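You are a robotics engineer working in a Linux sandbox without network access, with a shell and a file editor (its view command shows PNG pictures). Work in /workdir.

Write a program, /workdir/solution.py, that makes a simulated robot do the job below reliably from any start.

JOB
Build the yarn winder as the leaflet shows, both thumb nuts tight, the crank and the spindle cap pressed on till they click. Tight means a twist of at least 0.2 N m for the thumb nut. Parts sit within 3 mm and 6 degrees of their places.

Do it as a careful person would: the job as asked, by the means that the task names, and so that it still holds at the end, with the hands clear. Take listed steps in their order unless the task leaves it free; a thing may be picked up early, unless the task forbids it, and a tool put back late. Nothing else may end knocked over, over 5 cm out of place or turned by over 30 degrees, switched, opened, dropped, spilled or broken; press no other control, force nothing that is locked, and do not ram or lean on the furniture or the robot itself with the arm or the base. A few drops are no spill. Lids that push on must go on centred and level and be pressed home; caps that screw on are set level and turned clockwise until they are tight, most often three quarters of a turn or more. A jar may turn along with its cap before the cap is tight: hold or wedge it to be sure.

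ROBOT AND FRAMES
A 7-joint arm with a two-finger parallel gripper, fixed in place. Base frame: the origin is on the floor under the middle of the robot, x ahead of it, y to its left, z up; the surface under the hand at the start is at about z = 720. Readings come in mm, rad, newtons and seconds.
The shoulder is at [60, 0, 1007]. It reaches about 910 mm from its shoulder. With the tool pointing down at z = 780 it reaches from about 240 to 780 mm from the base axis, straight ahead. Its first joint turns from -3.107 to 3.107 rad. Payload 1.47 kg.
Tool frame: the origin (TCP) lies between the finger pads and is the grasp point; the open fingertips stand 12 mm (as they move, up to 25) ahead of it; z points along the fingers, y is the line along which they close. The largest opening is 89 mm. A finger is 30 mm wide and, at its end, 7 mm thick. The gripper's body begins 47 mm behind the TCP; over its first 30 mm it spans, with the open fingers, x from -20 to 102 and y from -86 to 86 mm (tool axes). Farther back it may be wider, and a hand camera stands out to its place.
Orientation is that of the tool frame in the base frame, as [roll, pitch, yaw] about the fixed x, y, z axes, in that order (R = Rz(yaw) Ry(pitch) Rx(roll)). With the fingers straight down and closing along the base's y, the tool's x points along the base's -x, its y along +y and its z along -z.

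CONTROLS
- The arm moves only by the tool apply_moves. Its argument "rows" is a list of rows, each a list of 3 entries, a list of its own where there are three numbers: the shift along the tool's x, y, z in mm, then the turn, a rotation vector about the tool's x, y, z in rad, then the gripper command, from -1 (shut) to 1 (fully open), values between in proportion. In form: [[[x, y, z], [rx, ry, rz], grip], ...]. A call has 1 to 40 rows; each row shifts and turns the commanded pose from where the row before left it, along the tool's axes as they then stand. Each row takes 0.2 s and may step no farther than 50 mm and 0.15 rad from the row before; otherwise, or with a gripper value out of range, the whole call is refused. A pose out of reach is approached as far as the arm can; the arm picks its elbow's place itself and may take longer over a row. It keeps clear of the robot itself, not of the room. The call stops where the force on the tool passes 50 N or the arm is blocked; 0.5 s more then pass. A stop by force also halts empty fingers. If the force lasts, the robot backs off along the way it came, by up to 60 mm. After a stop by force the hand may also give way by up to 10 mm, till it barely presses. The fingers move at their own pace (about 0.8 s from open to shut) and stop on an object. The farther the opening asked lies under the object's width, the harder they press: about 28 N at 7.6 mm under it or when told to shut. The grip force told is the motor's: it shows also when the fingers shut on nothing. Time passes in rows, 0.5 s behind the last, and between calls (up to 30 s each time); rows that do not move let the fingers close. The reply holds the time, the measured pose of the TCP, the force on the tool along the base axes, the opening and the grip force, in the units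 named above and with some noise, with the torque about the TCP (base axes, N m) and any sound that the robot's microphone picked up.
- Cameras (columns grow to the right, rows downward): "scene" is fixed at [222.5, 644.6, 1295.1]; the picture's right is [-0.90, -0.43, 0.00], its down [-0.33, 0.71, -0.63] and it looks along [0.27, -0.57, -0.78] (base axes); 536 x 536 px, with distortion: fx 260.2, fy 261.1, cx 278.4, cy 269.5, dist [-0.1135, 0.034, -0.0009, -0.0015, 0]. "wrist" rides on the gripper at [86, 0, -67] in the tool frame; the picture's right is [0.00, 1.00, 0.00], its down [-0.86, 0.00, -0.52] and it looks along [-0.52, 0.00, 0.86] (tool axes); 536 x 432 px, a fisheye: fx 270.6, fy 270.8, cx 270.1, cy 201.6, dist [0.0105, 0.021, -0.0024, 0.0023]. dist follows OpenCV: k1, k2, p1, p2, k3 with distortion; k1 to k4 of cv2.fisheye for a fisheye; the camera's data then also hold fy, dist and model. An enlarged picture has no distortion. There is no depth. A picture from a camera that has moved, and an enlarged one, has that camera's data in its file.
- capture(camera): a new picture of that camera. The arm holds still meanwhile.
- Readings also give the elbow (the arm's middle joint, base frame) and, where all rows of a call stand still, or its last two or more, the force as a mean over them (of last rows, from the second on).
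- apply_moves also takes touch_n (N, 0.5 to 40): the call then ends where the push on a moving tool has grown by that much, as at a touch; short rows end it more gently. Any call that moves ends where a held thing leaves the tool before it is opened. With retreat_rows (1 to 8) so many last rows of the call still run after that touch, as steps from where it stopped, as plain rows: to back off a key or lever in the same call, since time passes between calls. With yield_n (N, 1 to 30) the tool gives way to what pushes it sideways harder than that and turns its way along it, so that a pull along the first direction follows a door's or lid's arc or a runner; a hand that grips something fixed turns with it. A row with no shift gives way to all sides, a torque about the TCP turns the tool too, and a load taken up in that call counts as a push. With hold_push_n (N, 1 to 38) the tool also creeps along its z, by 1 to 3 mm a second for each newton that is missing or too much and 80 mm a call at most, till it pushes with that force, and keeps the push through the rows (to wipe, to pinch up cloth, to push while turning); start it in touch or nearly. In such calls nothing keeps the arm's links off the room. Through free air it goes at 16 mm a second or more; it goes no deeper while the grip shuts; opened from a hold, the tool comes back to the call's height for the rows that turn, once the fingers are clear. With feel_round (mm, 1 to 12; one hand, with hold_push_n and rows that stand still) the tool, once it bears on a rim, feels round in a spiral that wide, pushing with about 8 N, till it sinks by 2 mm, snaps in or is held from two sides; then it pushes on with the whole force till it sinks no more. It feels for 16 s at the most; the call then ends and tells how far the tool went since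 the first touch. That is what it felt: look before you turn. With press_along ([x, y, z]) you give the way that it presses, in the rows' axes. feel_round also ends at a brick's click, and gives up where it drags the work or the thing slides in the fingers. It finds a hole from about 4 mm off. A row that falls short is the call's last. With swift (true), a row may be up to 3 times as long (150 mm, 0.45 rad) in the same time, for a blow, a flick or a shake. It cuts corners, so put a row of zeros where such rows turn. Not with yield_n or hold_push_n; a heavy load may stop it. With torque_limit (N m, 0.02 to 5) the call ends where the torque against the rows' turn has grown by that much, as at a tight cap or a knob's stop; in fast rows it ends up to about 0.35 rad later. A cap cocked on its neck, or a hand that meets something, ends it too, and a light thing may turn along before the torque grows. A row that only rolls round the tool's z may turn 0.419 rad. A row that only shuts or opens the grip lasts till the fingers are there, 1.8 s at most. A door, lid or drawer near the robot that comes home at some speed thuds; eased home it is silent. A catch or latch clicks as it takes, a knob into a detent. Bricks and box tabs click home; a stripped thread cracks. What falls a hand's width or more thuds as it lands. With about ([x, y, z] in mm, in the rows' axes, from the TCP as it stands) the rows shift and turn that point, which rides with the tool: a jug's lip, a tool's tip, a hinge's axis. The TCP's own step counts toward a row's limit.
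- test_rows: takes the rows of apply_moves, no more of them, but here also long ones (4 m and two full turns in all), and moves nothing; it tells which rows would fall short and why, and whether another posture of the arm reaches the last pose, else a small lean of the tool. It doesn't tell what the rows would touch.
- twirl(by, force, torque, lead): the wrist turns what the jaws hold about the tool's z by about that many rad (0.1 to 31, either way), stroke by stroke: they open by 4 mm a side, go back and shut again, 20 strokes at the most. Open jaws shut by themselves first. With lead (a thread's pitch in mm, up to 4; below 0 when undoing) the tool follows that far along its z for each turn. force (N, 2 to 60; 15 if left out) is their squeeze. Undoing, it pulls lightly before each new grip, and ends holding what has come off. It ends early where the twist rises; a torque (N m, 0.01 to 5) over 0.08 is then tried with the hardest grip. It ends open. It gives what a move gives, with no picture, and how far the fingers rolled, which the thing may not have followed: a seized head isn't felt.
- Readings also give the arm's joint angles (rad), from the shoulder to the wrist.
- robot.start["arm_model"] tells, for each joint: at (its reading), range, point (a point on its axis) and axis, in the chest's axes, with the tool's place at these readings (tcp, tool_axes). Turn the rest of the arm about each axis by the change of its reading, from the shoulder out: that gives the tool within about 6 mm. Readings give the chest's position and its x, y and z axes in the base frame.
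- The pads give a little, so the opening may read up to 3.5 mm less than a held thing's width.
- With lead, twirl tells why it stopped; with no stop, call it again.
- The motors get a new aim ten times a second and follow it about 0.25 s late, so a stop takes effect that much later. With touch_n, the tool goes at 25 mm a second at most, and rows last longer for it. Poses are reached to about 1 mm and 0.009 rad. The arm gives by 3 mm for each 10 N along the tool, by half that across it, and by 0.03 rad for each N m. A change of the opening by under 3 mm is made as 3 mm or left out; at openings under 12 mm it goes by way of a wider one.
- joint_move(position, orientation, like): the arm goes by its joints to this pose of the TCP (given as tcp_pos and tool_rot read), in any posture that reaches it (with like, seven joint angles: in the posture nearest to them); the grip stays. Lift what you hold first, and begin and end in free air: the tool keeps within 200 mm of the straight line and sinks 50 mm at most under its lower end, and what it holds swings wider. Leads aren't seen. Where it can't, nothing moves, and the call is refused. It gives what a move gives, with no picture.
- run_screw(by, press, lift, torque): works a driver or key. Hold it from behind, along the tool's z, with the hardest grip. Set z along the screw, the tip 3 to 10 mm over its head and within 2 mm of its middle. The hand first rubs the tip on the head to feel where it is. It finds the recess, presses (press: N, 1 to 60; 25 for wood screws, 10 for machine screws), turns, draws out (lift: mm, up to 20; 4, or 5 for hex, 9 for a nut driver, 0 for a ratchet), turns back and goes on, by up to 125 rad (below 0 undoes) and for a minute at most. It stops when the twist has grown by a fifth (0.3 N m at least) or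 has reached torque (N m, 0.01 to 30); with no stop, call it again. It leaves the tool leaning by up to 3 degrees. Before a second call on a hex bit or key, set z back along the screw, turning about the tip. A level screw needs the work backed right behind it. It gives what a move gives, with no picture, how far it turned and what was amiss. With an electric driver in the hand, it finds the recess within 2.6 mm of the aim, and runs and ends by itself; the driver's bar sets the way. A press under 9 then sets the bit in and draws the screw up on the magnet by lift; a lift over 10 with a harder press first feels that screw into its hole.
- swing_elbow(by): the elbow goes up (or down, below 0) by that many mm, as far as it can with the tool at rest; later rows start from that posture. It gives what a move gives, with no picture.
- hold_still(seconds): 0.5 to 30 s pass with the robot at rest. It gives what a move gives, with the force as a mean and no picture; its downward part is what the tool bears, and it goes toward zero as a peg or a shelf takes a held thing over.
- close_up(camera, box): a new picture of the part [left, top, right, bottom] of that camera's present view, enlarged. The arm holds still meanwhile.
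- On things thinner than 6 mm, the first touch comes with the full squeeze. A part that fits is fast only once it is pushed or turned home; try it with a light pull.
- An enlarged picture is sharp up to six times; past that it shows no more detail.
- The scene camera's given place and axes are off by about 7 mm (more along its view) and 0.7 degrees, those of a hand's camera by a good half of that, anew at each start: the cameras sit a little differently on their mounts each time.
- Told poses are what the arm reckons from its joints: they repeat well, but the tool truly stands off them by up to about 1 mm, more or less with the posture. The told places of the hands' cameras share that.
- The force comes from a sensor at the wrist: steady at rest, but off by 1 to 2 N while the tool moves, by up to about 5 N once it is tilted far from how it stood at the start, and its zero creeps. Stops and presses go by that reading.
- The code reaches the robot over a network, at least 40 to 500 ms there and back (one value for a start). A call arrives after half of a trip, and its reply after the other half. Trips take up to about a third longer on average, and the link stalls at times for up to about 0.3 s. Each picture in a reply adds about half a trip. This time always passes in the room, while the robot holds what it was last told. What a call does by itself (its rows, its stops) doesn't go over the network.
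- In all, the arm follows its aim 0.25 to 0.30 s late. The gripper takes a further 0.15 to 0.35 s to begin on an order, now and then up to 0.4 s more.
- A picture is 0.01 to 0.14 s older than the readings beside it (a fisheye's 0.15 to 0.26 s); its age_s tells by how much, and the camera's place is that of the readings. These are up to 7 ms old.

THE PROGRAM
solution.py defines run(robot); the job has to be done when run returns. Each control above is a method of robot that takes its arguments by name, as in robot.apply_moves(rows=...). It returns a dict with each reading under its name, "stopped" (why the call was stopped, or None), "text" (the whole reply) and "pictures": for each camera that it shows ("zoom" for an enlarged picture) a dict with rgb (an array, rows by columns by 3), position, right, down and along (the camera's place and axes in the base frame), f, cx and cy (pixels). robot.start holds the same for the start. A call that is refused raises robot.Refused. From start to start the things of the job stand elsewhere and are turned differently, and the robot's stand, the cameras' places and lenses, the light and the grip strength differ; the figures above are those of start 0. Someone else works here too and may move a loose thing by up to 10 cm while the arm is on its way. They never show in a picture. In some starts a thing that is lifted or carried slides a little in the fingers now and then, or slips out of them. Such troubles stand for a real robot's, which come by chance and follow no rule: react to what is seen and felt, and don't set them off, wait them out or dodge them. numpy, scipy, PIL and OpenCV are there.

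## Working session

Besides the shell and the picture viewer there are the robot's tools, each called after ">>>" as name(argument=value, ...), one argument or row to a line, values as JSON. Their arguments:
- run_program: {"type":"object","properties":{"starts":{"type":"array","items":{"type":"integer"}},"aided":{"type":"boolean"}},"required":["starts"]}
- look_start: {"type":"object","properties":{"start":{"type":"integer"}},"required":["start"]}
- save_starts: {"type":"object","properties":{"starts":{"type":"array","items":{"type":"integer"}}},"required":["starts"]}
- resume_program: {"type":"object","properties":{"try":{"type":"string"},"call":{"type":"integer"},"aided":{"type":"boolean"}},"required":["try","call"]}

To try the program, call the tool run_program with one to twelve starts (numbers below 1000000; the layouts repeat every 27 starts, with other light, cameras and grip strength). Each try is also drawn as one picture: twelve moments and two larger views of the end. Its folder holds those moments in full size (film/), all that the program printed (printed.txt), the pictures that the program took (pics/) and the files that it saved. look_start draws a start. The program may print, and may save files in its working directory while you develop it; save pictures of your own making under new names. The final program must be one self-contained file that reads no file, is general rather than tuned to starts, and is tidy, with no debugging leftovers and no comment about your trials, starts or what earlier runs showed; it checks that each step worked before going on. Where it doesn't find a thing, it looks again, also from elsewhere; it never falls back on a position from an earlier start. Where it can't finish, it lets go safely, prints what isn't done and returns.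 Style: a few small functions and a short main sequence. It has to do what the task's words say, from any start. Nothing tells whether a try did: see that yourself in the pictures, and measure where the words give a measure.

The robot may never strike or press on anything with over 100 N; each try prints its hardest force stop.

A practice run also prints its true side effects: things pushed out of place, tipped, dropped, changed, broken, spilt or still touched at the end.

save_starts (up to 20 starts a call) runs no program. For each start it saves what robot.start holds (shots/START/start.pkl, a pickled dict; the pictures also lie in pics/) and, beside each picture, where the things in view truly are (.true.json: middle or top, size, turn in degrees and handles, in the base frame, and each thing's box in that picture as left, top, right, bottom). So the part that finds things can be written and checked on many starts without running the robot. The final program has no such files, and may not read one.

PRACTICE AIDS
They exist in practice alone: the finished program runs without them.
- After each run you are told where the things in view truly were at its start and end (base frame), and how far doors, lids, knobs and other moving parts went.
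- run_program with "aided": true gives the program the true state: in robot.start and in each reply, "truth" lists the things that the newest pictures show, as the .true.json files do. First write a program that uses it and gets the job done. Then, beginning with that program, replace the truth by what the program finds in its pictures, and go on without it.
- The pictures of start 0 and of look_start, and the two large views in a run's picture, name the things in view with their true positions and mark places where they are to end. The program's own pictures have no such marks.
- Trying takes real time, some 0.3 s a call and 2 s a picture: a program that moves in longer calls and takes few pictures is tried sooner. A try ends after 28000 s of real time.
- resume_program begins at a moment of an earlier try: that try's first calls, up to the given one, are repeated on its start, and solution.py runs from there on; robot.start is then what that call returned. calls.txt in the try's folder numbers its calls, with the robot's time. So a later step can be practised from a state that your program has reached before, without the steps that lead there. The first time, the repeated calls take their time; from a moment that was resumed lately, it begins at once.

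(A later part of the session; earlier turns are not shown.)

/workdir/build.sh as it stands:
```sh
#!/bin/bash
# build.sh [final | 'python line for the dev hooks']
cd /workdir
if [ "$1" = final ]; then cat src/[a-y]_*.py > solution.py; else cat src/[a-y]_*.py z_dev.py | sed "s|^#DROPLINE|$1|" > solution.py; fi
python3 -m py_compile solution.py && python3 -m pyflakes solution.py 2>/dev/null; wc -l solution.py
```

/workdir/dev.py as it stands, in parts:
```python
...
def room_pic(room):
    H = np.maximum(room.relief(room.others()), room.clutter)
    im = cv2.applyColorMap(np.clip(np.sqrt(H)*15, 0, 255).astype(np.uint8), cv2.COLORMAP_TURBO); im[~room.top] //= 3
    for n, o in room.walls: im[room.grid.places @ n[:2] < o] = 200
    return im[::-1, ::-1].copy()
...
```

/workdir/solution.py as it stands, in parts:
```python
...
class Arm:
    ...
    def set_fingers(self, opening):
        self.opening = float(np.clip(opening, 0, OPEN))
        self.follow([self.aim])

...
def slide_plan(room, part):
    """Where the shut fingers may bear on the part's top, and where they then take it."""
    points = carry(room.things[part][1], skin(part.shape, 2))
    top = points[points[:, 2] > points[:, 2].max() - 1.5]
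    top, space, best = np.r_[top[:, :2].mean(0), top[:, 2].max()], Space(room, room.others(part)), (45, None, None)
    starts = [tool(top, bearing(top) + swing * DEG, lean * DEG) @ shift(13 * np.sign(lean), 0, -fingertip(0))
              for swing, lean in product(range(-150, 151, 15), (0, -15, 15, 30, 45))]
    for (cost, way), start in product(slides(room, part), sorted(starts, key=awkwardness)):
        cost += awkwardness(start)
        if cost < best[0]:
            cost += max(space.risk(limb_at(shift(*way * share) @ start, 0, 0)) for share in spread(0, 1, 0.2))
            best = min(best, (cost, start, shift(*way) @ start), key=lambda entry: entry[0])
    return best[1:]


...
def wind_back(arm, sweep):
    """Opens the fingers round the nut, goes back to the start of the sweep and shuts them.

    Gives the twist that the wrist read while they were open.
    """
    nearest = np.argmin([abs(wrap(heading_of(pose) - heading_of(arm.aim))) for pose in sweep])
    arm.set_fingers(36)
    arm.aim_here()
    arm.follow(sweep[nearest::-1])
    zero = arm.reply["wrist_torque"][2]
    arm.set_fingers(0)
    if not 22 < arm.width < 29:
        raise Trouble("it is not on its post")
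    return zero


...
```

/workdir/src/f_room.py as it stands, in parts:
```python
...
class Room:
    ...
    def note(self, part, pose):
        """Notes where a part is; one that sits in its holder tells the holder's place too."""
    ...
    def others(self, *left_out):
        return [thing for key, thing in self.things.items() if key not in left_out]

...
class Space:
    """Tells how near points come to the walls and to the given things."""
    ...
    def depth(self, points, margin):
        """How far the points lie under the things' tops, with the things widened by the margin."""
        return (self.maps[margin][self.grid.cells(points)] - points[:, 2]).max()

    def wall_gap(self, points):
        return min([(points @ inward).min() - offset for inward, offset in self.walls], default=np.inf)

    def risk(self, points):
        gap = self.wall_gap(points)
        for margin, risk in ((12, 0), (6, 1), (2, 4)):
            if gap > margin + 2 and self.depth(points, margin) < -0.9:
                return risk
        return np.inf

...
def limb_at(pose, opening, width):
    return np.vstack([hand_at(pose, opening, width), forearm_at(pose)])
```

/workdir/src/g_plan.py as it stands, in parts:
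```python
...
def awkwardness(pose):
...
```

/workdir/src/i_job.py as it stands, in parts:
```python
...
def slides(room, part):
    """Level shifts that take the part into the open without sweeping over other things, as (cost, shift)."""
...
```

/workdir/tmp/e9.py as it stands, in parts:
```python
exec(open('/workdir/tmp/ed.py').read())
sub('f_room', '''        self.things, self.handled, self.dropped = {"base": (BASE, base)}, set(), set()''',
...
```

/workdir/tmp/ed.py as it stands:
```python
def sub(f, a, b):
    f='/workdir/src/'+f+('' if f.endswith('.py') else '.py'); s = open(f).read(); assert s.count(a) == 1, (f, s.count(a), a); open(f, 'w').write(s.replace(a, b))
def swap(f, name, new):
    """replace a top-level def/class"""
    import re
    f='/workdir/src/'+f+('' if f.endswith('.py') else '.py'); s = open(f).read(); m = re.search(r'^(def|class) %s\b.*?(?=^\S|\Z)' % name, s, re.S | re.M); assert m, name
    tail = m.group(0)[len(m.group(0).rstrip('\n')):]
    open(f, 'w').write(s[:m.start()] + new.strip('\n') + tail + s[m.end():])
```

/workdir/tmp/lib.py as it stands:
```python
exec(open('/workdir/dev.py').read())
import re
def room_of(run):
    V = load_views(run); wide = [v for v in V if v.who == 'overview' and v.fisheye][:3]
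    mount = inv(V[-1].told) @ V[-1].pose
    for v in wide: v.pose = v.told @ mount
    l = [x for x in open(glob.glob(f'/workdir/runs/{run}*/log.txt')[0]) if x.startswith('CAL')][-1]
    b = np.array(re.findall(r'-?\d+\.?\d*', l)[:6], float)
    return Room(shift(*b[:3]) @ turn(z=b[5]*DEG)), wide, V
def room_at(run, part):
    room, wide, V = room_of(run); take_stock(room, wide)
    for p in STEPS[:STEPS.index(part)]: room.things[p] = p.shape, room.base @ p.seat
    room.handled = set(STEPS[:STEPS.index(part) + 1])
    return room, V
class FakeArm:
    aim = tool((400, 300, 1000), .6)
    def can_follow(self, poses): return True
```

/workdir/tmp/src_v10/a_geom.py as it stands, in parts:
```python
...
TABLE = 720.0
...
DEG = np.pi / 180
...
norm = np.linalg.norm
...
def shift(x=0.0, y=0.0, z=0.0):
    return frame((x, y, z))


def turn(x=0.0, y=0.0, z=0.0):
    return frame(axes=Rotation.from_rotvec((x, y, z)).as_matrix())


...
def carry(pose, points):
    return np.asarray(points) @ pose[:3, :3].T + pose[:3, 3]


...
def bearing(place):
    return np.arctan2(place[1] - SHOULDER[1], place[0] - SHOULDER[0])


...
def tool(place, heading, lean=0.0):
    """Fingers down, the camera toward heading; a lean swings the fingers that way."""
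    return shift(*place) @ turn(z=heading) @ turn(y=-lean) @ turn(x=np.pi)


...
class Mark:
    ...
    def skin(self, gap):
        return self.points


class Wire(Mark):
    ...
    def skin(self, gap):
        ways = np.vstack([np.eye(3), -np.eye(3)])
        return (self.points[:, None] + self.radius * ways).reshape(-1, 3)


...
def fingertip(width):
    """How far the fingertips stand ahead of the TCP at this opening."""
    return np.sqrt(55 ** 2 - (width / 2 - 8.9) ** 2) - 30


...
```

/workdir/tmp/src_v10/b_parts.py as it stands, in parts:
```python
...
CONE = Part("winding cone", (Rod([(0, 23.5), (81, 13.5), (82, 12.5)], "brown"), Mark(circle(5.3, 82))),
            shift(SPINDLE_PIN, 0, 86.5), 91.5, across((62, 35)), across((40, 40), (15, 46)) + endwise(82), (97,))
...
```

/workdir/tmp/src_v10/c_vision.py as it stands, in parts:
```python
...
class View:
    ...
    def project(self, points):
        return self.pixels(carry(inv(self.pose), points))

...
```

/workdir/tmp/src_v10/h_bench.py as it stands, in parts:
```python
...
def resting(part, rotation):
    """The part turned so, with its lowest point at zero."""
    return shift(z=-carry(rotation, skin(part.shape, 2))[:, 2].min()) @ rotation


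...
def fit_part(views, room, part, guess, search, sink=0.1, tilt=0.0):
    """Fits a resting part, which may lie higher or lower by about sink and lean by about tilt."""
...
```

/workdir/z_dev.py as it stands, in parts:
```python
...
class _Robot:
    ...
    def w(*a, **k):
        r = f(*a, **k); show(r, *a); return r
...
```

View /workdir/tmp/a.png

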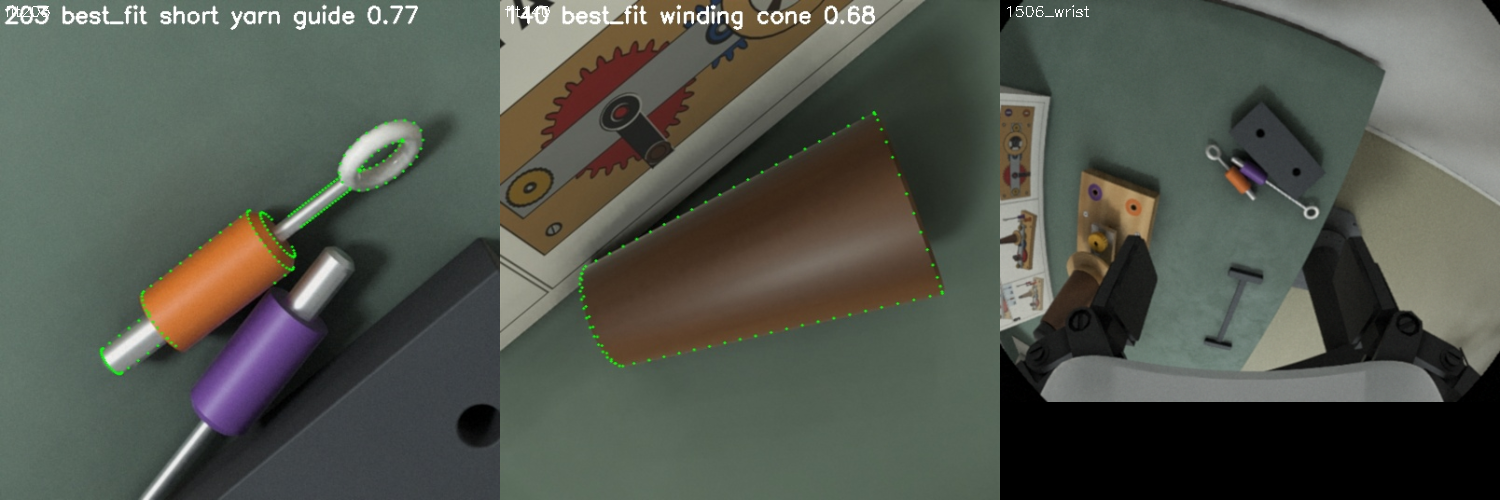

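```bash
cd /workdir && grep -E "(IDENT|AT) winding" runs/035_start206/log.txt | tail -5; cat > tmp/t70.py <<'EOF'
exec(open('/workdir/tmp/lib.py').read())
room, V = room_at('035_start206', CONE)
vs = [v for v in V if v.who=='close_look' and norm(v.project(np.array([[655.6,517.3,740.]]))[0]-v.centre)<2000]
import re
log=open('/workdir/runs/035_start206/log.txt').read().split('\n')
i=[k for k,l in enumerate(log) if 'fit140' in l][0]
call=[int(re.search(r'#(\d+)',l).group(1)) for l in log[:i] if 'close' in l and '#' in l][-1]
v=[v for v in V if v.call==call]
best=None
for a in range(0,360,15):
    g=shift(655.6,517.3,0)@turn(z=a*DEG)@shift(z=TABLE)@resting(CONE,turn(y=97*DEG))
    p,s=fit_part(v,room,CONE,g,3)
    if best is None or s>best[1]: best=p,s
print(best)
room.note(CONE,best[0])
cv2.imwrite('/workdir/tmp/a.png',room_pic(room))
part=CONE
print([ (round(c,1),w.round()) for c,w in slides(room,part)[:8]])
points = carry(room.things[part][1], skin(part.shape, 2))
top = points[points[:, 2] > points[:, 2].max() - 1.5]
top= np.r_[top[:, :2].mean(0), top[:, 2].max()]; space=Space(room, room.others(part))
print(top)
for swing, lean in product(range(-150, 151, 15), (0, -15, 15, 30, 45,60)):
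    s=tool(top, bearing(top) + swing * DEG, lean * DEG) @ shift(13 * np.sign(lean), 0, -fingertip(0))
    a=awkwardness(s)
    if a<np.inf: print(swing,lean,round(a,1),space.risk(limb_at(s,0,0)), round(space.depth(limb_at(s,0,0),2),1), round(space.wall_gap(limb_at(s,0,0))))
EOF
python3 tmp/t70.py
```

```text
IDENT winding cone [655.46 511.48 743.31] [655.77 517.32 740.1 ] tilt 97 0.67
AT winding cone inf [ 87.44 164.31  21.34] tilt 97
AT winding cone inf [ 87.11 164.38  21.34] tilt 97
AT winding cone inf [ 87.27 164.18  21.34] tilt 97
AT winding cone inf [ 87.31 164.13  21.34] tilt 97Traceback (most recent call last):
  File "/workdir/tmp/t70.py", line 7, in <module>
    call=[int(re.search(r'#(\d+)',l).group(1)) for l in log[:i] if 'close' in l and '#' in l][-1]
         ~~~~~~~~~~~~~~~~~~~~~~~~~~~~~~~~~~~~~~~~~~~~~~~~~~~~~~~~~~~~~~~~~~~~~~~~~~~~~~~~~~~~^^^^
IndexError: list index out of range
```

```bash
cd /workdir && sed -i "s/ if 'close' in l and '#' in l\]/ if '#' in l]/; s/^v=\[v for v in V if v.call==call\]/v=[v for v in V if v.call>call and v.who=='close_look'][:1]/" tmp/t70.py && python3 tmp/t70.py
```

```text
(array([[  0.07,  -0.84,  -0.54, 655.09],
       [ -0.1 ,  -0.55,   0.83, 517.04],
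       [ -0.99,   0.  ,  -0.12, 743.3 ],
       [  0.  ,   0.  ,   0.  ,   1.  ]]), np.float64(0.3254368985918435))
[(np.float64(15.1), array([-58., -16.,   0.])), (np.float64(15.1), array([-28., -28.,   0.])), (np.float64(15.3), array([-20., -35.,   0.])), (np.float64(15.4), array([-16., -58.,   0.])), (np.float64(15.5), array([ -0., -60.,   0.])), (np.float64(15.5), array([-35., -20.,   0.])), (np.float64(15.5), array([-52., -30.,   0.])), (np.float64(15.6), array([-42., -42.,   0.]))]
[652.87 520.43 766.61]
-60 60 8.3 0 -34.4 228
-45 30 3.3 0 -45.1 215
-45 45 4.6 0 -44.5 232
-30 30 2.2 0 -20.8 205
-15 30 2.2 0 -8.4 199
0 30 2.1 0 -6.0 198
15 30 2.2 0 -19.7 198
30 30 2.2 0 -41.0 199
45 30 3.3 0 -45.1 204
45 45 4.6 0 -44.5 176
60 60 8.3 0 -44.0 113
```

```bash
cd /workdir && sed -i "s/range(0,360,15):\n    g/XX/; s/for a in range(0,360,15):/for a in range(0,360,6):/; s/p,s=fit_part(v,room,CONE,g,3)/p,s=fit_part(v,room,CONE,shift(z=-3)@g,3,sink=3,tilt=.05)/" tmp/t70.py && echo "print(slide_plan(room,part))" >> tmp/t70.py && python3 tmp/t70.py; sed -n '975,1000p' runs/035_start206/log.txt | cut -c1-160
```

```text
(array([[  0.08,  -0.82,  -0.57, 655.66],
       [ -0.12,  -0.57,   0.81, 517.14],
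       [ -0.99,  -0.  ,  -0.14, 742.48],
       [  0.  ,   0.  ,   0.  ,   1.  ]]), np.float64(0.6906956121617672))
[(np.float64(27.6), array([-18., -18.,   0.])), (np.float64(27.6), array([-13., -22.,   0.])), (np.float64(28.1), array([-22., -13.,   0.])), (np.float64(28.4), array([ -6., -24.,   0.])), (np.float64(29.1), array([-28., -28.,   0.])), (np.float64(29.3), array([-20., -35.,   0.])), (np.float64(29.4), array([-24.,  -6.,   0.])), (np.float64(29.4), array([-35., -20.,   0.]))]
[653.24 520.59 765.72]
-60 60 8.4 0 -33.5 228
-45 30 3.3 0 -44.2 214
-45 45 4.6 0 -43.6 232
-30 30 2.2 0 -22.5 205
-15 30 2.2 0 -7.5 199
0 30 2.1 0 -5.1 198
15 30 2.2 0 -18.9 198
30 30 2.2 0 -40.1 198
45 30 3.3 0 -44.2 203
45 45 4.6 0 -43.6 176
60 60 8.4 0 -43.1 113
(array([[  0.65,   0.66,   0.38, 652.58],
       [  0.57,  -0.75,   0.33, 520.01],
       [  0.5 ,   0.  ,  -0.87, 793.25],
       [  0.  ,   0.  ,   0.  ,   1.  ]]), array([[  0.65,   0.66,   0.38, 634.9 ],
       [  0.57,  -0.75,   0.33, 502.34],
       [  0.5 ,   0.  ,  -0.87, 793.25],
       [  0.  ,   0.  ,   0.  ,   1.  ]]))
PLAN winding cone None
PLAN winding cone None
PLAN winding cone None
SLIDE winding cone False
  #979 _follow2<make_safe apply 1  t2203 (604.1 543.7 904.6 h13.9 l28.1) F [-0.6, -0.2, 0.4] T [0.0, -0.04, 0.0] w 88.6   
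  #980 _follow2<approach apply 2  t2204 (603.8 542.7 932.7 h13.8 l27.8) F [-0.5, -0.1, 0.4] T [-0.02, -0.02, 0.0] w 88.6   ('q', [1.1, 0.9, -0.5, 1.1, 0.1, 0.8,
  #981 _follow2<approach apply 2  t2206 (604.5 544.4 906.2 h13.9 l28.0) F [-0.9, -0.1, 0.4] T [-0.01, -0.09, -0.01] w 88.6   ('q', [1.1, 0.9, -0.5, 1.1, 0.1, 0.
  fit137 best_fit winding cone [ 0.   -0.   -0.   -0.   -0.    0.06] sup 0.64 [655.57 517.34 740.1 ]
  fit138 best_fit winding cone [ 0.   -0.    0.   -0.02 -0.04  0.08] sup 0.65 [655.61 517.3  740.3 ]
AT winding cone inf [ 87.27 164.18  21.34] tilt 97
PLAN winding cone None
PLAN winding cone None
PLAN winding cone None
PLAN winding cone None
PLAN winding cone None
PLAN winding cone None
PLAN winding cone None
SLIDE winding cone False
  #984 _follow2<make_safe apply 1  t2224 (604.4 544.2 905.1 h13.9 l28.0) F [-0.9, -0.4, 0.5] T [0.03, -0.09, 0.01] w 88.6   
  #985 _follow2<approach apply 2  t2226 (604.2 544.1 935.8 h13.9 l28.0) F [-0.9, -0.1, 1.4] T [-0.02, -0.04, -0.01] w 88.6   ('q', [1.1, 0.9, -0.5, 1.1, 0.1, 0.
  #986 _follow2<approach apply 2  t2228 (604.4 544.1 906.1 h13.9 l28.0) F [-0.7, 0.2, 0.6] T [-0.06, -0.05, -0.03] w 88.6   ('q', [1.1, 0.9, -0.5, 1.1, 0.1, 0.8
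  fit139 best_fit winding cone [-0.   -0.   -0.   -0.   -0.   -0.02] sup 0.66 [655.55 517.28 740.1 ]
  fit140 best_fit winding cone [ 0.    0.    0.   -0.03 -0.06 -0.14] sup 0.68 [655.59 517.24 740.3 ]
AT winding cone inf [ 87.31 164.13  21.34] tilt 97
PLAN winding cone None
PLAN winding cone None
```

View /workdir/tmp/a.png

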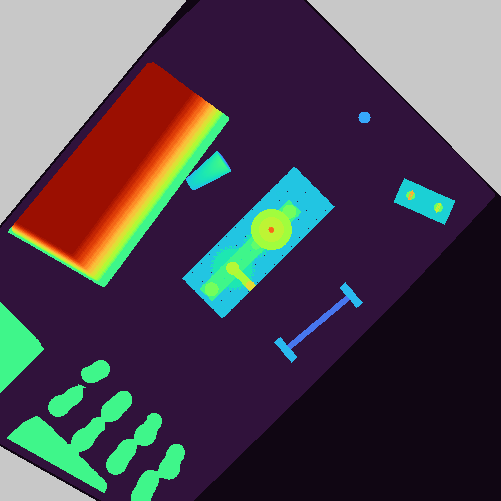

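```bash
cd /workdir && python3 - <<'EOF'
exec(open('/workdir/tmp/ed.py').read())
sub('i_job','Space(room, room.others(part)), (45, None, None)','Space(room, room.others(part)), (90, None, None)')
sub('i_job','''            arm.set_fingers(36)
            room.things[part] = part.shape, seat
''','''            print(f"{part.name}: tight at {max(peaks):.2f} N m")
            arm.set_fingers(36)
            room.things[part] = part.shape, seat
''')
EOF
awk 'length>120' src/*.py; ./build.sh final; python3 -m pyflakes solution.py; head -5 runs/034_start101/calls.txt
```

```text
1908 solution.py
1 3.3 s apply_moves
2 6.8 s joint_move
3 8.2 s apply_moves
4 9.4 s hold_still
5 9.5 s capture
python3.13: No module named pyflakes
```

>>> run_program(
  starts=[1000,1001,1002,1003,1004,1005,1006,1007,1008,1009,1010,1011],
)

```text
start 1000: the program ran to its end; ended at 1471 s after 822 calls; force stops 0; side effects: none; picture: runs/036_start1000/film.png
truly, at the start (base frame, mm): red gear middle [224.0, 439.0, 747.0], turned 139.0 degrees; blue gear middle [546.0, 528.0, 735.0], turned 144.0 degrees; spindle gear middle [637.0, 452.0, 796.0], turned 21.0 degrees; gear bridge middle [362.0, 308.0, 734.0], turned -40.0 degrees; cone platter middle [835.0, 284.0, 729.0], turned -95.0 degrees; winding cone middle [565.0, 202.0, 761.0], turned 168.0 degrees; tall yarn guide middle [685.0, 161.0, 794.0], turned 50.0 degrees; short yarn guide middle [646.0, 115.0, 772.0], turned 50.0 degrees; thumb nut middle [393.0, 666.0, 727.0], turned 3.0 degrees; thumb nut middle [679.0, 294.0, 727.0], turned 114.0 degrees; winder crank middle [466.0, 335.0, 740.0], turned 44.0 degrees; spindle cap middle [516.0, 267.0, 729.0], turned 127.0 degrees; guide block middle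 [665.0, 138.0, 732.0], turned -40.0 degrees
truly, at the end (base frame, mm): red gear middle [477.0, 463.0, 772.0], turned 145.0 degrees; blue gear middle [524.0, 416.0, 760.0], turned 137.0 degrees; gear bridge middle [512.0, 428.0, 762.0], turned -45.0 degrees; cone platter middle [554.0, 386.0, 797.0], turned 2.0 degrees; winding cone middle [555.0, 386.0, 847.0], turned -159.0 degrees; tall yarn guide middle [646.0, 338.0, 792.0], turned 135.0 degrees; short yarn guide middle [603.0, 295.0, 770.0], turned 134.0 degrees; thumb nut middle [435.0, 506.0, 773.0], turned -16.0 degrees; thumb nut middle [590.0, 350.0, 773.0], turned 91.0 degrees; winder crank middle [461.0, 447.0, 808.0], turned -44.0 degrees; spindle cap middle [554.0, 386.0, 898.0], turned 143.0 degrees; leaflet middle [703.0, 637.0, 853.0], turned -53.0 degrees; bridge rest middle [362.0, 308.0, 725.0], turned -40.0 degrees
left thumb nut: it slipped from the fingers
left thumb nut: tight at 0.29 N m
right thumb nut: tight at 0.31 N m
cone platter: it slipped from the fingers
cone platter: it slipped from the fingers
The yarn winder is built.

start 1001: the program did not end by itself; ended at 28 s after 17 calls; force stops 0; side effects: none; picture: runs/036_start1001/film.png
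truly, at the start (base frame, mm): red gear middle [245.0, 536.0, 747.0], turned 30.0 degrees; blue gear middle [368.0, 646.0, 735.0], turned -115.0 degrees; spindle gear middle [661.0, 151.0, 796.0], turned 168.0 degrees; gear bridge middle [228.0, 343.0, 734.0], turned -41.0 degrees; cone platter middle [377.0, 351.0, 729.0], turned -1.0 degrees; winding cone middle [656.0, 299.0, 761.0], turned -36.0 degrees; tall yarn guide middle [505.0, 167.0, 794.0], turned 41.0 degrees; short yarn guide middle [460.0, 127.0, 772.0], turned 41.0 degrees; thumb nut middle [165.0, 576.0, 727.0], turned -135.0 degrees; thumb nut middle [512.0, 510.0, 727.0], turned 99.0 degrees; winder crank middle [468.0, 241.0, 730.0], turned -169.0 degrees; spindle cap middle [604.0, 259.0, 729.0], turned 31.0 degrees; guide block middle [482.0, 147.0, 732.0], turned -49.0 degrees
truly, at the end (base frame, mm): red gear middle [245.0, 536.0, 747.0], turned 30.0 degrees; blue gear middle [368.0, 646.0, 735.0], turned -115.0 degrees; spindle gear middle [661.0, 151.0, 796.0], turned 168.0 degrees; gear bridge middle [228.0, 343.0, 734.0], turned -41.0 degrees; cone platter middle [377.0, 351.0, 729.0], turned -1.0 degrees; winding cone middle [656.0, 299.0, 761.0], turned -36.0 degrees; tall yarn guide middle [505.0, 167.0, 794.0], turned 41.0 degrees; short yarn guide middle [460.0, 127.0, 772.0], turned 41.0 degrees; thumb nut middle [165.0, 576.0, 727.0], turned -135.0 degrees; thumb nut middle [512.0, 510.0, 727.0], turned 99.0 degrees; winder crank middle [468.0, 241.0, 730.0], turned -169.0 degrees; spindle cap middle [604.0, 259.0, 729.0], turned 31.0 degrees; guide block middle [482.0, 147.0, 732.0], turned -49.0 degrees; leaflet middle [677.0, 595.0, 853.0], turned -39.0 degrees; bridge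 rest middle [228.0, 343.0, 725.0], turned -41.0 degrees

start 1002: the program ran to its end; ended at 1550 s after 815 calls; force stops 0; side effects: none; picture: runs/036_start1002/film.png
truly, at the start (base frame, mm): red gear middle [271.0, 495.0, 747.0], turned -121.0 degrees; blue gear middle [358.0, 583.0, 735.0], turned 163.0 degrees; spindle gear middle [571.0, 209.0, 796.0], turned 9.0 degrees; gear bridge middle [377.0, 307.0, 734.0], turned -46.0 degrees; cone platter middle [629.0, 20.0, 729.0], turned -132.0 degrees; winding cone middle [772.0, 218.0, 761.0], turned 130.0 degrees; tall yarn guide middle [597.0, 135.0, 794.0], turned 47.0 degrees; short yarn guide middle [556.0, 91.0, 772.0], turned 47.0 degrees; thumb nut middle [507.0, 180.0, 727.0], turned -65.0 degrees; thumb nut middle [362.0, 199.0, 727.0], turned -155.0 degrees; winder crank middle [412.0, 392.0, 730.0], turned -80.0 degrees; spindle cap middle [673.0, 238.0, 729.0], turned 159.0 degrees; bridge rest middle [377.0, 307.0, 725.0], turned -46.0 degrees; guide block middle [577.0, 113.0, 732.0], turned -43.0 degrees
truly, at the end (base frame, mm): red gear middle [477.0, 463.0, 772.0], turned -135.0 degrees; blue gear middle [525.0, 416.0, 760.0], turned 136.0 degrees; spindle gear middle [554.0, 386.0, 821.0], turned 44.0 degrees; gear bridge middle [512.0, 427.0, 762.0], turned -45.0 degrees; cone platter middle [554.0, 386.0, 797.0], turned 91.0 degrees; winding cone middle [555.0, 386.0, 847.0], turned 159.0 degrees; tall yarn guide middle [645.0, 337.0, 792.0], turned 135.0 degrees; short yarn guide middle [603.0, 295.0, 770.0], turned 135.0 degrees; thumb nut middle [590.0, 350.0, 773.0], turned 0.0 degrees; thumb nut middle [435.0, 506.0, 773.0], turned -152.0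 degrees; winder crank middle [461.0, 447.0, 808.0], turned -45.0 degrees; spindle cap middle [554.0, 386.0, 898.0], turned -172.0 degrees; guide block middle [576.0, 113.0, 732.0], turned -42.0 degrees; bridge rest middle [377.0, 307.0, 725.0], turned -46.0 degrees
left thumb nut: tight at 0.33 N m
right thumb nut: tight at 0.29 N m
The yarn winder is built.

start 1003: the program ran to its end; ended at 1518 s after 807 calls; force stops 0; side effects: none; picture: runs/036_start1003/film.png
truly, at the start (base frame, mm): red gear middle [272.0, 409.0, 747.0], turned -39.0 degrees; blue gear middle [285.0, 549.0, 735.0], turned -130.0 degrees; spindle gear middle [662.0, 172.0, 796.0], turned -110.0 degrees; gear bridge middle [403.0, 171.0, 734.0], turned -50.0 degrees; cone platter middle [559.0, 150.0, 729.0], turned 47.0 degrees; winding cone middle [846.0, 214.0, 761.0], turned 51.0 degrees; tall yarn guide middle [646.0, 40.0, 794.0], turned 65.0 degrees; short yarn guide middle [620.0, -14.0, 772.0], turned 65.0 degrees; thumb nut middle [380.0, 470.0, 727.0], turned -26.0 degrees; thumb nut middle [667.0, 324.0, 727.0], turned 26.0 degrees; winder crank middle [720.0, 229.0, 730.0], turned 98.0 degrees; spindle cap middle [376.0, 365.0, 729.0], turned -137.0 degrees; bridge rest middle [403.0, 171.0, 725.0], turned -50.0 degrees; guide block middle [633.0, 13.0, 732.0], turned -25.0 degrees
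truly, at the end (base frame, mm): red gear middle [477.0, 393.0, 772.0], turned -20.0 degrees; blue gear middle [524.0, 346.0, 760.0], turned -158.0 degrees; gear bridge middle [513.0, 357.0, 762.0], turned -45.0 degrees; cone platter middle [555.0, 315.0, 797.0], turned -73.0 degrees; winding cone middle [554.0, 315.0, 847.0], turned -9.0 degrees; tall yarn guide middle [646.0, 267.0, 792.0], turned 134.0 degrees; short yarn guide middle [603.0, 225.0, 770.0], turned -45.0 degrees; thumb nut middle [590.0, 280.0, 773.0], turned 63.0 degrees; thumb nut middle [435.0, 435.0, 773.0], turned -170.0 degrees; winder crank middle [461.0, 376.0, 808.0], turned -44.0 degrees; spindle cap middle [554.0, 315.0, 898.0], turned -137.0 degrees; leaflet middle [696.0, 512.0, 853.0], turned -49.0 degrees; bridge rest middle [403.0, 172.0, 725.0], turned -50.0 degrees
left thumb nut: tight at 0.30 N m
right thumb nut: tight at 0.32 N m
winding cone: it has moved
The yarn winder is built.

start 1004: the program ran to its end; ended at 1622 s after 940 calls; force stops 0; side effects: none; picture: runs/036_start1004/film.png
truly, at the start (base frame, mm): red gear middle [168.0, 610.0, 747.0], turned 99.0 degrees; blue gear middle [208.0, 481.0, 735.0], turned -68.0 degrees; spindle gear middle [622.0, 337.0, 796.0], turned -26.0 degrees; gear bridge middle [212.0, 340.0, 734.0], turned -33.0 degrees; cone platter middle [366.0, 211.0, 729.0], turned 166.0 degrees; winding cone middle [550.0, 258.0, 761.0], turned -143.0 degrees; tall yarn guide middle [554.0, 136.0, 794.0], turned 21.0 degrees; short yarn guide middle [499.0, 114.0, 772.0], turned 21.0 degrees; thumb nut middle [177.0, 258.0, 727.0], turned 47.0 degrees; thumb nut middle [408.0, 573.0, 727.0], turned -66.0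 degrees; winder crank middle [485.0, 429.0, 730.0], turned -23.0 degrees; spindle cap middle [273.0, 179.0, 729.0], turned -1.0 degrees; bridge rest middle [212.0, 340.0, 725.0], turned -33.0 degrees; blue braiding bobbin middle [-36.0, 573.0, 738.0], turned -45.0 degrees; green braiding bobbin middle [26.0, 617.0, 738.0], turned -45.0 degrees; red braiding bobbin middle [70.0, 679.0, 738.0], turned -45.0 degrees
truly, at the end (base frame, mm): red gear middle [336.0, 464.0, 772.0], turned 84.0 degrees; blue gear middle [383.0, 417.0, 760.0], turned 22.0 degrees; gear bridge middle [371.0, 428.0, 762.0], turned -45.0 degrees; cone platter middle [413.0, 386.0, 797.0], turned -28.0 degrees; winding cone middle [413.0, 386.0, 847.0], turned -127.0 degrees; tall yarn guide middle [504.0, 338.0, 792.0], turned -46.0 degrees; short yarn guide middle [462.0, 295.0, 770.0], turned -44.0 degrees; thumb nut middle [293.0, 506.0, 773.0], turned -88.0 degrees; thumb nut middle [449.0, 350.0, 773.0], turned -82.0 degrees; winder crank middle [319.0, 447.0, 808.0], turned -45.0 degrees; spindle cap middle [413.0, 386.0, 898.0], turned 0.0 degrees; leaflet middle [637.0, 540.0, 853.0], turned -48.0 degrees; bridge rest middle [212.0, 340.0, 725.0], turned -33.0 degrees
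red gear: it has moved
left thumb nut: tight at 0.29 N m
right thumb nut: tight at 0.27 N m
tall yarn guide: it has moved
The yarn winder is built.

start 1005: the program ran to its end; ended at 1795 s after 774 calls; force stops 0; side effects: none; picture: runs/036_start1005/film.png
truly, at the start (base frame, mm): red gear middle [474.0, 242.0, 747.0], turned 111.0 degrees; blue gear middle [652.0, 350.0, 735.0], turned -100.0 degrees; spindle gear middle [685.0, 97.0, 796.0], turned 108.0 degrees; gear bridge middle [347.0, 212.0, 734.0], turned -42.0 degrees; cone platter middle [744.0, 239.0, 729.0], turned 134.0 degrees; winding cone middle [791.0, 153.0, 761.0], turned 172.0 degrees; tall yarn guide middle [595.0, 59.0, 794.0], turned 44.0 degrees; short yarn guide middle [552.0, 18.0, 772.0], turned 44.0 degrees; thumb nut middle [614.0, 133.0, 727.0], turned 13.0 degrees; thumb nut middle [376.0, 553.0, 727.0], turned -130.0 degrees; winder crank middle [519.0, 107.0, 730.0], turned 144.0 degrees; spindle cap middle [570.0, 174.0, 729.0], turned 11.0 degrees; guide block middle [574.0, 39.0, 732.0], turned -46.0 degrees; bridge rest middle [347.0, 212.0, 725.0], turned -42.0 degrees
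truly, at the end (base frame, mm): red gear middle [477.0, 393.0, 772.0], turned -160.0 degrees; blue gear middle [524.0, 345.0, 760.0], turned -90.0 degrees; spindle gear middle [554.0, 315.0, 821.0], turned 134.0 degrees; gear bridge middle [513.0, 357.0, 762.0], turned -45.0 degrees; cone platter middle [554.0, 315.0, 797.0], turned -121.0 degrees; winding cone middle [555.0, 316.0, 847.0], turned -173.0 degrees; tall yarn guide middle [646.0, 267.0, 792.0], turned 135.0 degrees; short yarn guide middle [603.0, 225.0, 770.0], turned 135.0 degrees; thumb nut middle [590.0, 280.0, 773.0], turned 152.0 degrees; thumb nut middle [435.0, 435.0, 773.0], turned -176.0 degrees; winder crank middle [461.0, 377.0, 808.0], turned -45.0 degrees; spindle cap middle [554.0, 315.0, 898.0], turned -5.0 degrees; guide block middle [573.0, 39.0, 732.0], turned -46.0 degrees; bridge rest middle [347.0, 212.0, 725.0], turned -42.0 degrees
left thumb nut: tight at 0.30 N m
right thumb nut: tight at 0.30 N m
The yarn winder is built.

start 1006: the program ran to its end; ended at 1810 s after 835 calls; force stops 0; side effects: none; picture: runs/036_start1006/film.png
truly, at the start (base frame, mm): red gear middle [230.0, 429.0, 747.0], turned 93.0 degrees; blue gear middle [492.0, 503.0, 735.0], turned -33.0 degrees; spindle gear middle [675.0, 259.0, 796.0], turned 70.0 degrees; gear bridge middle [351.0, 217.0, 734.0], turned -47.0 degrees; cone platter middle [580.0, 213.0, 729.0], turned -50.0 degrees; winding cone middle [759.0, 316.0, 761.0], turned 48.0 degrees; tall yarn guide middle [523.0, 122.0, 794.0], turned 48.0 degrees; short yarn guide middle [482.0, 78.0, 772.0], turned 48.0 degrees; thumb nut middle [164.0, 628.0, 727.0], turned -10.0 degrees; thumb nut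 middle [563.0, 458.0, 727.0], turned 38.0 degrees; winder crank middle [405.0, 288.0, 730.0], turned 93.0 degrees; spindle cap middle [653.0, 120.0, 729.0], turned 121.0 degrees; guide block middle [503.0, 100.0, 732.0], turned -42.0 degrees; bridge rest middle [351.0, 217.0, 725.0], turned -47.0 degrees
truly, at the end (base frame, mm): red gear middle [406.0, 463.0, 772.0], turned 110.0 degrees; blue gear middle [454.0, 416.0, 760.0], turned -1.0 degrees; spindle gear middle [484.0, 386.0, 821.0], turned 105.0 degrees; gear bridge middle [442.0, 428.0, 762.0], turned -45.0 degrees; cone platter middle [484.0, 386.0, 797.0], turned -35.0 degrees; winding cone middle [483.0, 386.0, 847.0], turned 62.0 degrees; tall yarn guide middle [575.0, 338.0, 792.0], turned 134.0 degrees; short yarn guide middle [532.0, 295.0, 770.0], turned 134.0 degrees; thumb nut middle [520.0, 350.0, 773.0], turned -45.0 degrees; thumb nut middle [364.0, 506.0, 773.0], turned 91.0 degrees; winder crank middle [390.0, 448.0, 808.0], turned -46.0 degrees; spindle cap middle [484.0, 386.0, 898.0], turned 31.0 degrees; guide block middle [502.0, 100.0, 732.0], turned -42.0 degrees; bridge rest middle [351.0, 217.0, 725.0], turned -47.0 degrees; leaflet middle [639.0, 595.0, 853.0], turned -41.0 degrees
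left thumb nut: tight at 0.31 N m
right thumb nut: tight at 0.37 N m
winder crank: it has moved
The yarn winder is built.

start 1007: the program ran to its end; ended at 1708 s after 837 calls; force stops 0; side effects: none; picture: runs/036_start1007/film.png
truly, at the start (base frame, mm): red gear middle [172.0, 477.0, 747.0], turned -92.0 degrees; blue gear middle [271.0, 576.0, 735.0], turned 151.0 degrees; spindle gear middle [625.0, 38.0, 796.0], turned 29.0 degrees; gear bridge middle [334.0, 250.0, 734.0], turned -42.0 degrees; cone platter middle [515.0, 189.0, 729.0], turned -132.0 degrees; winding cone middle [711.0, 307.0, 761.0], turned 6.0 degrees; tall yarn guide middle [550.0, 81.0, 794.0], turned 38.0 degrees; short yarn guide middle [503.0, 44.0, 772.0], turned 38.0 degrees; thumb nut middle [537.0, 501.0, 727.0], turned -81.0 degrees; thumb nut middle [251.0, 423.0, 727.0], turned -48.0 degrees; winder crank middle [424.0, 285.0, 730.0], turned 93.0 degrees; spindle cap middle [654.0, 397.0, 729.0], turned -3.0 degrees; bridge rest middle [334.0, 250.0, 725.0], turned -42.0 degrees; guide block middle [527.0, 63.0, 732.0], turned -52.0 degrees; leaflet middle [747.0, 511.0, 853.0], turned -43.0 degrees
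truly, at the end (base frame, mm): red gear middle [442.0, 428.0, 772.0], turned -123.0 degrees; blue gear middle [489.0, 381.0, 760.0], turned 113.0 degrees; spindle gear middle [519.0, 351.0, 821.0], turned 45.0 degrees; gear bridge middle [477.0, 393.0, 762.0], turned -45.0 degrees; cone platter middle [519.0, 350.0, 797.0], turned -102.0 degrees; winding cone middle [519.0, 351.0, 847.0], turned 6.0 degrees; tall yarn guide middle [610.0, 302.0, 792.0], turned 135.0 degrees; short yarn guide middle [568.0, 260.0, 770.0], turned 135.0 degrees; thumb nut middle [399.0, 470.0, 773.0], turned -147.0 degrees; thumb nut middle [555.0, 315.0, 773.0], turned -31.0 degrees; winder crank middle [425.0, 412.0, 808.0], turned -45.0 degrees; spindle cap middle [519.0, 351.0, 898.0], turned 42.0 degrees; guide block middle [527.0, 63.0, 732.0], turned -52.0 degrees; leaflet middle [747.0, 511.0, 853.0], turned -43.0 degrees; bridge rest middle [334.0, 250.0, 725.0], turned -42.0 degrees
left thumb nut: tight at 0.30 N m
right thumb nut: tight at 0.33 N m
The yarn winder is built.

start 1008: the program ran to its end; ended at 2109 s after 1016 calls; force stops 0; side effects: none; picture: runs/036_start1008/film.png
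truly, at the start (base frame, mm): red gear middle [267.0, 380.0, 747.0], turned 141.0 degrees; blue gear middle [345.0, 463.0, 735.0], turned 54.0 degrees; spindle gear middle [844.0, 202.0, 796.0], turned -35.0 degrees; gear bridge middle [383.0, 165.0, 734.0], turned -43.0 degrees; cone platter middle [755.0, 128.0, 729.0], turned -90.0 degrees; winding cone middle [701.0, -59.0, 761.0], turned -4.0 degrees; tall yarn guide middle [557.0, 89.0, 794.0], turned 76.0 degrees; short yarn guide middle [543.0, 30.0, 772.0], turned 76.0 degrees; thumb nut middle [315.0, 310.0, 727.0], turned 104.0 degrees; thumb nut middle [508.0, 222.0, 727.0], turned 127.0 degrees; winder crank middle [497.0, 519.0, 730.0], turned -10.0 degrees; spindle cap middle [617.0, -21.0, 729.0], turned 151.0 degrees; green braiding bobbin middle [203.0, 511.0, 738.0], turned -45.0 degrees; red braiding bobbin middle [247.0, 573.0, 738.0], turned -45.0 degrees; blue braiding bobbin middle [141.0, 467.0, 738.0], turned -45.0 degrees; yellow braiding bobbin middle [309.0, 617.0, 738.0], turned -45.0 degrees
truly, at the end (base frame, mm): red gear middle [513.0, 357.0, 772.0], turned 108.0 degrees; blue gear middle [560.0, 310.0, 760.0], turned 22.0 degrees; spindle gear middle [590.0, 280.0, 821.0], turned -106.0 degrees; gear bridge middle [548.0, 322.0, 762.0], turned -45.0 degrees; cone platter middle [590.0, 280.0, 797.0], turned -90.0 degrees; winding cone middle [589.0, 280.0, 847.0], turned -107.0 degrees; tall yarn guide middle [681.0, 231.0, 792.0], turned 137.0 degrees; short yarn guide middle [639.0, 189.0, 770.0], turned 135.0 degrees; thumb nut middle [470.0, 400.0, 773.0], turned 42.0 degrees; thumb nut middle [626.0, 244.0, 773.0], turned -170.0 degrees; winder crank middle [495.0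, 342.0, 808.0], turned -49.0 degrees; spindle cap middle [590.0, 280.0, 898.0], turned -178.0 degrees; guide block middle [549.0, 59.0, 732.0], turned -14.0 degrees; bridge rest middle [383.0, 165.0, 725.0], turned -43.0 degrees
red gear: it has moved
spindle gear: the hand met something
gear bridge: it slipped from the fingers
left thumb nut: tight at 0.28 N m
right thumb nut: tight at 0.28 N m
The yarn winder is built.

start 1009: the program ran to its end; ended at 2060 s after 895 calls; force stops 0; side effects: none; picture: runs/036_start1009/film.png
truly, at the start (base frame, mm): red gear middle [334.0, 450.0, 747.0], turned 46.0 degrees; blue gear middle [197.0, 453.0, 735.0], turned -122.0 degrees; spindle gear middle [685.0, 206.0, 796.0], turned -177.0 degrees; gear bridge middle [410.0, 245.0, 734.0], turned -58.0 degrees; cone platter middle [802.0, 233.0, 729.0], turned 155.0 degrees; winding cone middle [715.0, 366.0, 761.0], turned 113.0 degrees; tall yarn guide middle [684.0, 99.0, 794.0], turned 31.0 degrees; short yarn guide middle [633.0, 68.0, 772.0], turned 31.0 degrees; thumb nut middle [431.0, 358.0, 727.0], turned -147.0 degrees; thumb nut middle [661.0, 440.0, 727.0], turned 5.0 degrees; winder crank middle [531.0, 282.0, 730.0], turned -42.0 degrees; spindle cap middle [557.0, 211.0, 729.0], turned 54.0 degrees; blue braiding bobbin middle [141.0, 537.0, 738.0], turned -45.0 degrees; green braiding bobbin middle [203.0, 582.0, 738.0], turned -45.0 degrees; bridge rest middle [410.0, 245.0, 725.0], turned -58.0 degrees; red braiding bobbin middle [247.0, 644.0, 738.0], turned -45.0 degrees
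truly, at the end (base frame, mm): red gear middle [512.0, 428.0, 772.0], turned 35.0 degrees; blue gear middle [560.0, 381.0, 760.0], turned -159.0 degrees; gear bridge middle [548.0, 393.0, 762.0], turned -45.0 degrees; cone platter middle [590.0, 351.0, 797.0], turned 162.0 degrees; winding cone middle [590.0, 351.0, 847.0], turned 112.0 degrees; tall yarn guide middle [681.0, 302.0, 792.0], turned 132.0 degrees; short yarn guide middle [639.0, 260.0, 770.0], turned 134.0 degrees; thumb nut middle [626.0, 315.0, 773.0], turned -117.0 degrees; thumb nut middle [470.0, 470.0, 773.0], turned -4.0 degrees; winder crank middle [496.0, 412.0, 808.0], turned -45.0 degrees; spindle cap middle [590.0, 351.0, 898.0], turned 54.0 degrees; leaflet middle [809.0, 526.0, 853.0], turned -52.0 degrees; bridge rest middle [410.0, 245.0, 725.0], turned -58.0 degrees
left thumb nut: it slipped from the fingers
left thumb nut: tight at 0.35 N m
right thumb nut: tight at 0.37 N m
cone platter: it slipped from the fingers
The yarn winder is built.

start 1010: the program ran to its end; ended at 1702 s after 871 calls; force stops 0; side effects: none; picture: runs/036_start1010/film.png
truly, at the start (base frame, mm): red gear middle [208.0, 467.0, 747.0], turned 35.0 degrees; blue gear middle [289.0, 543.0, 735.0], turned -9.0 degrees; spindle gear middle [580.0, -20.0, 796.0], turned 38.0 degrees; gear bridge middle [330.0, 266.0, 734.0], turned -49.0 degrees; cone platter middle [603.0, 192.0, 729.0], turned -125.0 degrees; winding cone middle [661.0, 357.0, 761.0], turned -160.0 degrees; tall yarn guide middle [529.0, 124.0, 794.0], turned 64.0 degrees; short yarn guide middle [503.0, 70.0, 772.0], turned 64.0 degrees; thumb nut middle [368.0, 325.0, 727.0], turned -115.0 degrees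; thumb nut middle [269.0, 241.0, 727.0], turned 100.0 degrees; winder crank middle [662.0, 107.0, 730.0], turned 15.0 degrees; spindle cap middle [468.0, 225.0, 729.0], turned -139.0 degrees; guide block middle [516.0, 97.0, 732.0], turned -26.0 degrees; bridge rest middle [330.0, 266.0, 725.0], turned -49.0 degrees
truly, at the end (base frame, mm): red gear middle [442.0, 428.0, 772.0], turned 4.0 degrees; blue gear middle [489.0, 381.0, 760.0], turned -43.0 degrees; spindle gear middle [519.0, 351.0, 821.0], turned 46.0 degrees; gear bridge middle [478.0, 392.0, 762.0], turned -45.0 degrees; cone platter middle [519.0, 351.0, 797.0], turned -65.0 degrees; winding cone middle [519.0, 351.0, 847.0], turned -164.0 degrees; tall yarn guide middle [610.0, 302.0, 792.0], turned 135.0 degrees; short yarn guide middle [568.0, 260.0, 770.0], turned 135.0 degrees; thumb nut middle [555.0, 315.0, 773.0], turned -80.0 degrees; thumb nut middle [399.0, 470.0, 773.0], turned 87.0 degrees; winder crank middle [426.0, 412.0, 808.0], turned -44.0 degrees; spindle cap middle [519.0, 351.0, 898.0], turned -138.0 degrees; guide block middle [516.0, 97.0, 732.0], turned -26.0 degrees; bridge rest middle [331.0, 267.0, 725.0], turned -49.0 degrees
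left thumb nut: tight at 0.33 N m
right thumb nut: tight at 0.35 N m
The yarn winder is built.

start 1011: the program did not end by itself; ended at 26 s after 17 calls; force stops 0; side effects: none; picture: runs/036_start1011/film.png
truly, at the start (base frame, mm): red gear middle [287.0, 521.0, 747.0], turned 129.0 degrees; blue gear middle [342.0, 669.0, 735.0], turned -20.0 degrees; spindle gear middle [755.0, 320.0, 796.0], turned -179.0 degrees; gear bridge middle [364.0, 293.0, 734.0], turned -45.0 degrees; cone platter middle [675.0, 114.0, 729.0], turned 140.0 degrees; winding cone middle [851.0, 343.0, 761.0], turned -163.0 degrees; tall yarn guide middle [625.0, 204.0, 794.0], turned 37.0 degrees; short yarn guide middle [578.0, 168.0, 772.0], turned 37.0 degrees; thumb nut middle [608.0, 495.0, 727.0], turned -15.0 degrees; thumb nut middle [508.0, 232.0, 727.0], turned 64.0 degrees; winder crank middle [412.0, 344.0, 730.0], turned 110.0 degrees; spindle cap middle [229.0, 360.0, 729.0], turned 106.0 degrees; bridge rest middle [364.0, 293.0, 725.0], turned -45.0 degrees; guide block middle [602.0, 186.0, 732.0], turned -53.0 degrees
truly, at the end (base frame, mm): red gear middle [287.0, 521.0, 747.0], turned 129.0 degrees; blue gear middle [342.0, 669.0, 735.0], turned -20.0 degrees; spindle gear middle [755.0, 320.0, 796.0], turned -179.0 degrees; gear bridge middle [364.0, 293.0, 734.0], turned -45.0 degrees; cone platter middle [675.0, 114.0, 729.0], turned 140.0 degrees; winding cone middle [851.0, 343.0, 761.0], turned -163.0 degrees; tall yarn guide middle [625.0, 204.0, 794.0], turned 37.0 degrees; short yarn guide middle [578.0, 168.0, 772.0], turned 37.0 degrees; thumb nut middle [608.0, 495.0, 727.0], turned -15.0 degrees; thumb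 nut middle [508.0, 232.0, 727.0], turned 64.0 degrees; winder crank middle [412.0, 344.0, 730.0], turned 110.0 degrees; spindle cap middle [229.0, 360.0, 729.0], turned 106.0 degrees; guide block middle [602.0, 186.0, 732.0], turned -53.0 degrees; bridge rest middle [364.0, 293.0, 725.0], turned -45.0 degrees; leaflet middle [684.0, 627.0, 853.0], turned -40.0 degrees
```

```bash
cd /workdir; for s in 1001 1011; do cat runs/036_start$s/printed.txt; cat runs/036_start$s/calls.txt | tail -4; ls runs/036_start$s runs/036_start$s/pics; done; dmesg 2>/dev/null | tail -3; free -m
```

```text
14 25.8 s apply_moves
15 27.0 s hold_still
16 27.3 s capture
17 27.6 s close_up
runs/036_start1001:
calls.txt
film
film.png
pics
printed.txt
solution.py

runs/036_start1001/pics:
000_scene.json
000_scene.png
000_wrist.json
000_wrist.png
006_wrist.json
006_wrist.png
010_wrist.json
010_wrist.png
011_zoom.json
011_zoom.png
015_wrist.json
015_wrist.png
016_zoom.json
016_zoom.png
020_wrist.json
020_wrist.png
021_zoom.json
021_zoom.png
14 23.8 s apply_moves
15 25.0 s hold_still
16 25.2 s capture
17 25.6 s close_up
runs/036_start1011:
calls.txt
film
film.png
pics
printed.txt
solution.py

runs/036_start1011/pics:
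000_scene.json
000_scene.png
000_wrist.json
000_wrist.png
006_wrist.json
006_wrist.png
010_wrist.json
010_wrist.png
011_zoom.json
011_zoom.png
015_wrist.json
015_wrist.png
016_zoom.json
016_zoom.png
020_wrist.json
020_wrist.png
021_zoom.json
021_zoom.png
               total        used        free      shared  buff/cache   available
Mem:            3984         363        3583          13         280        3621
Swap:              0           0           0
```

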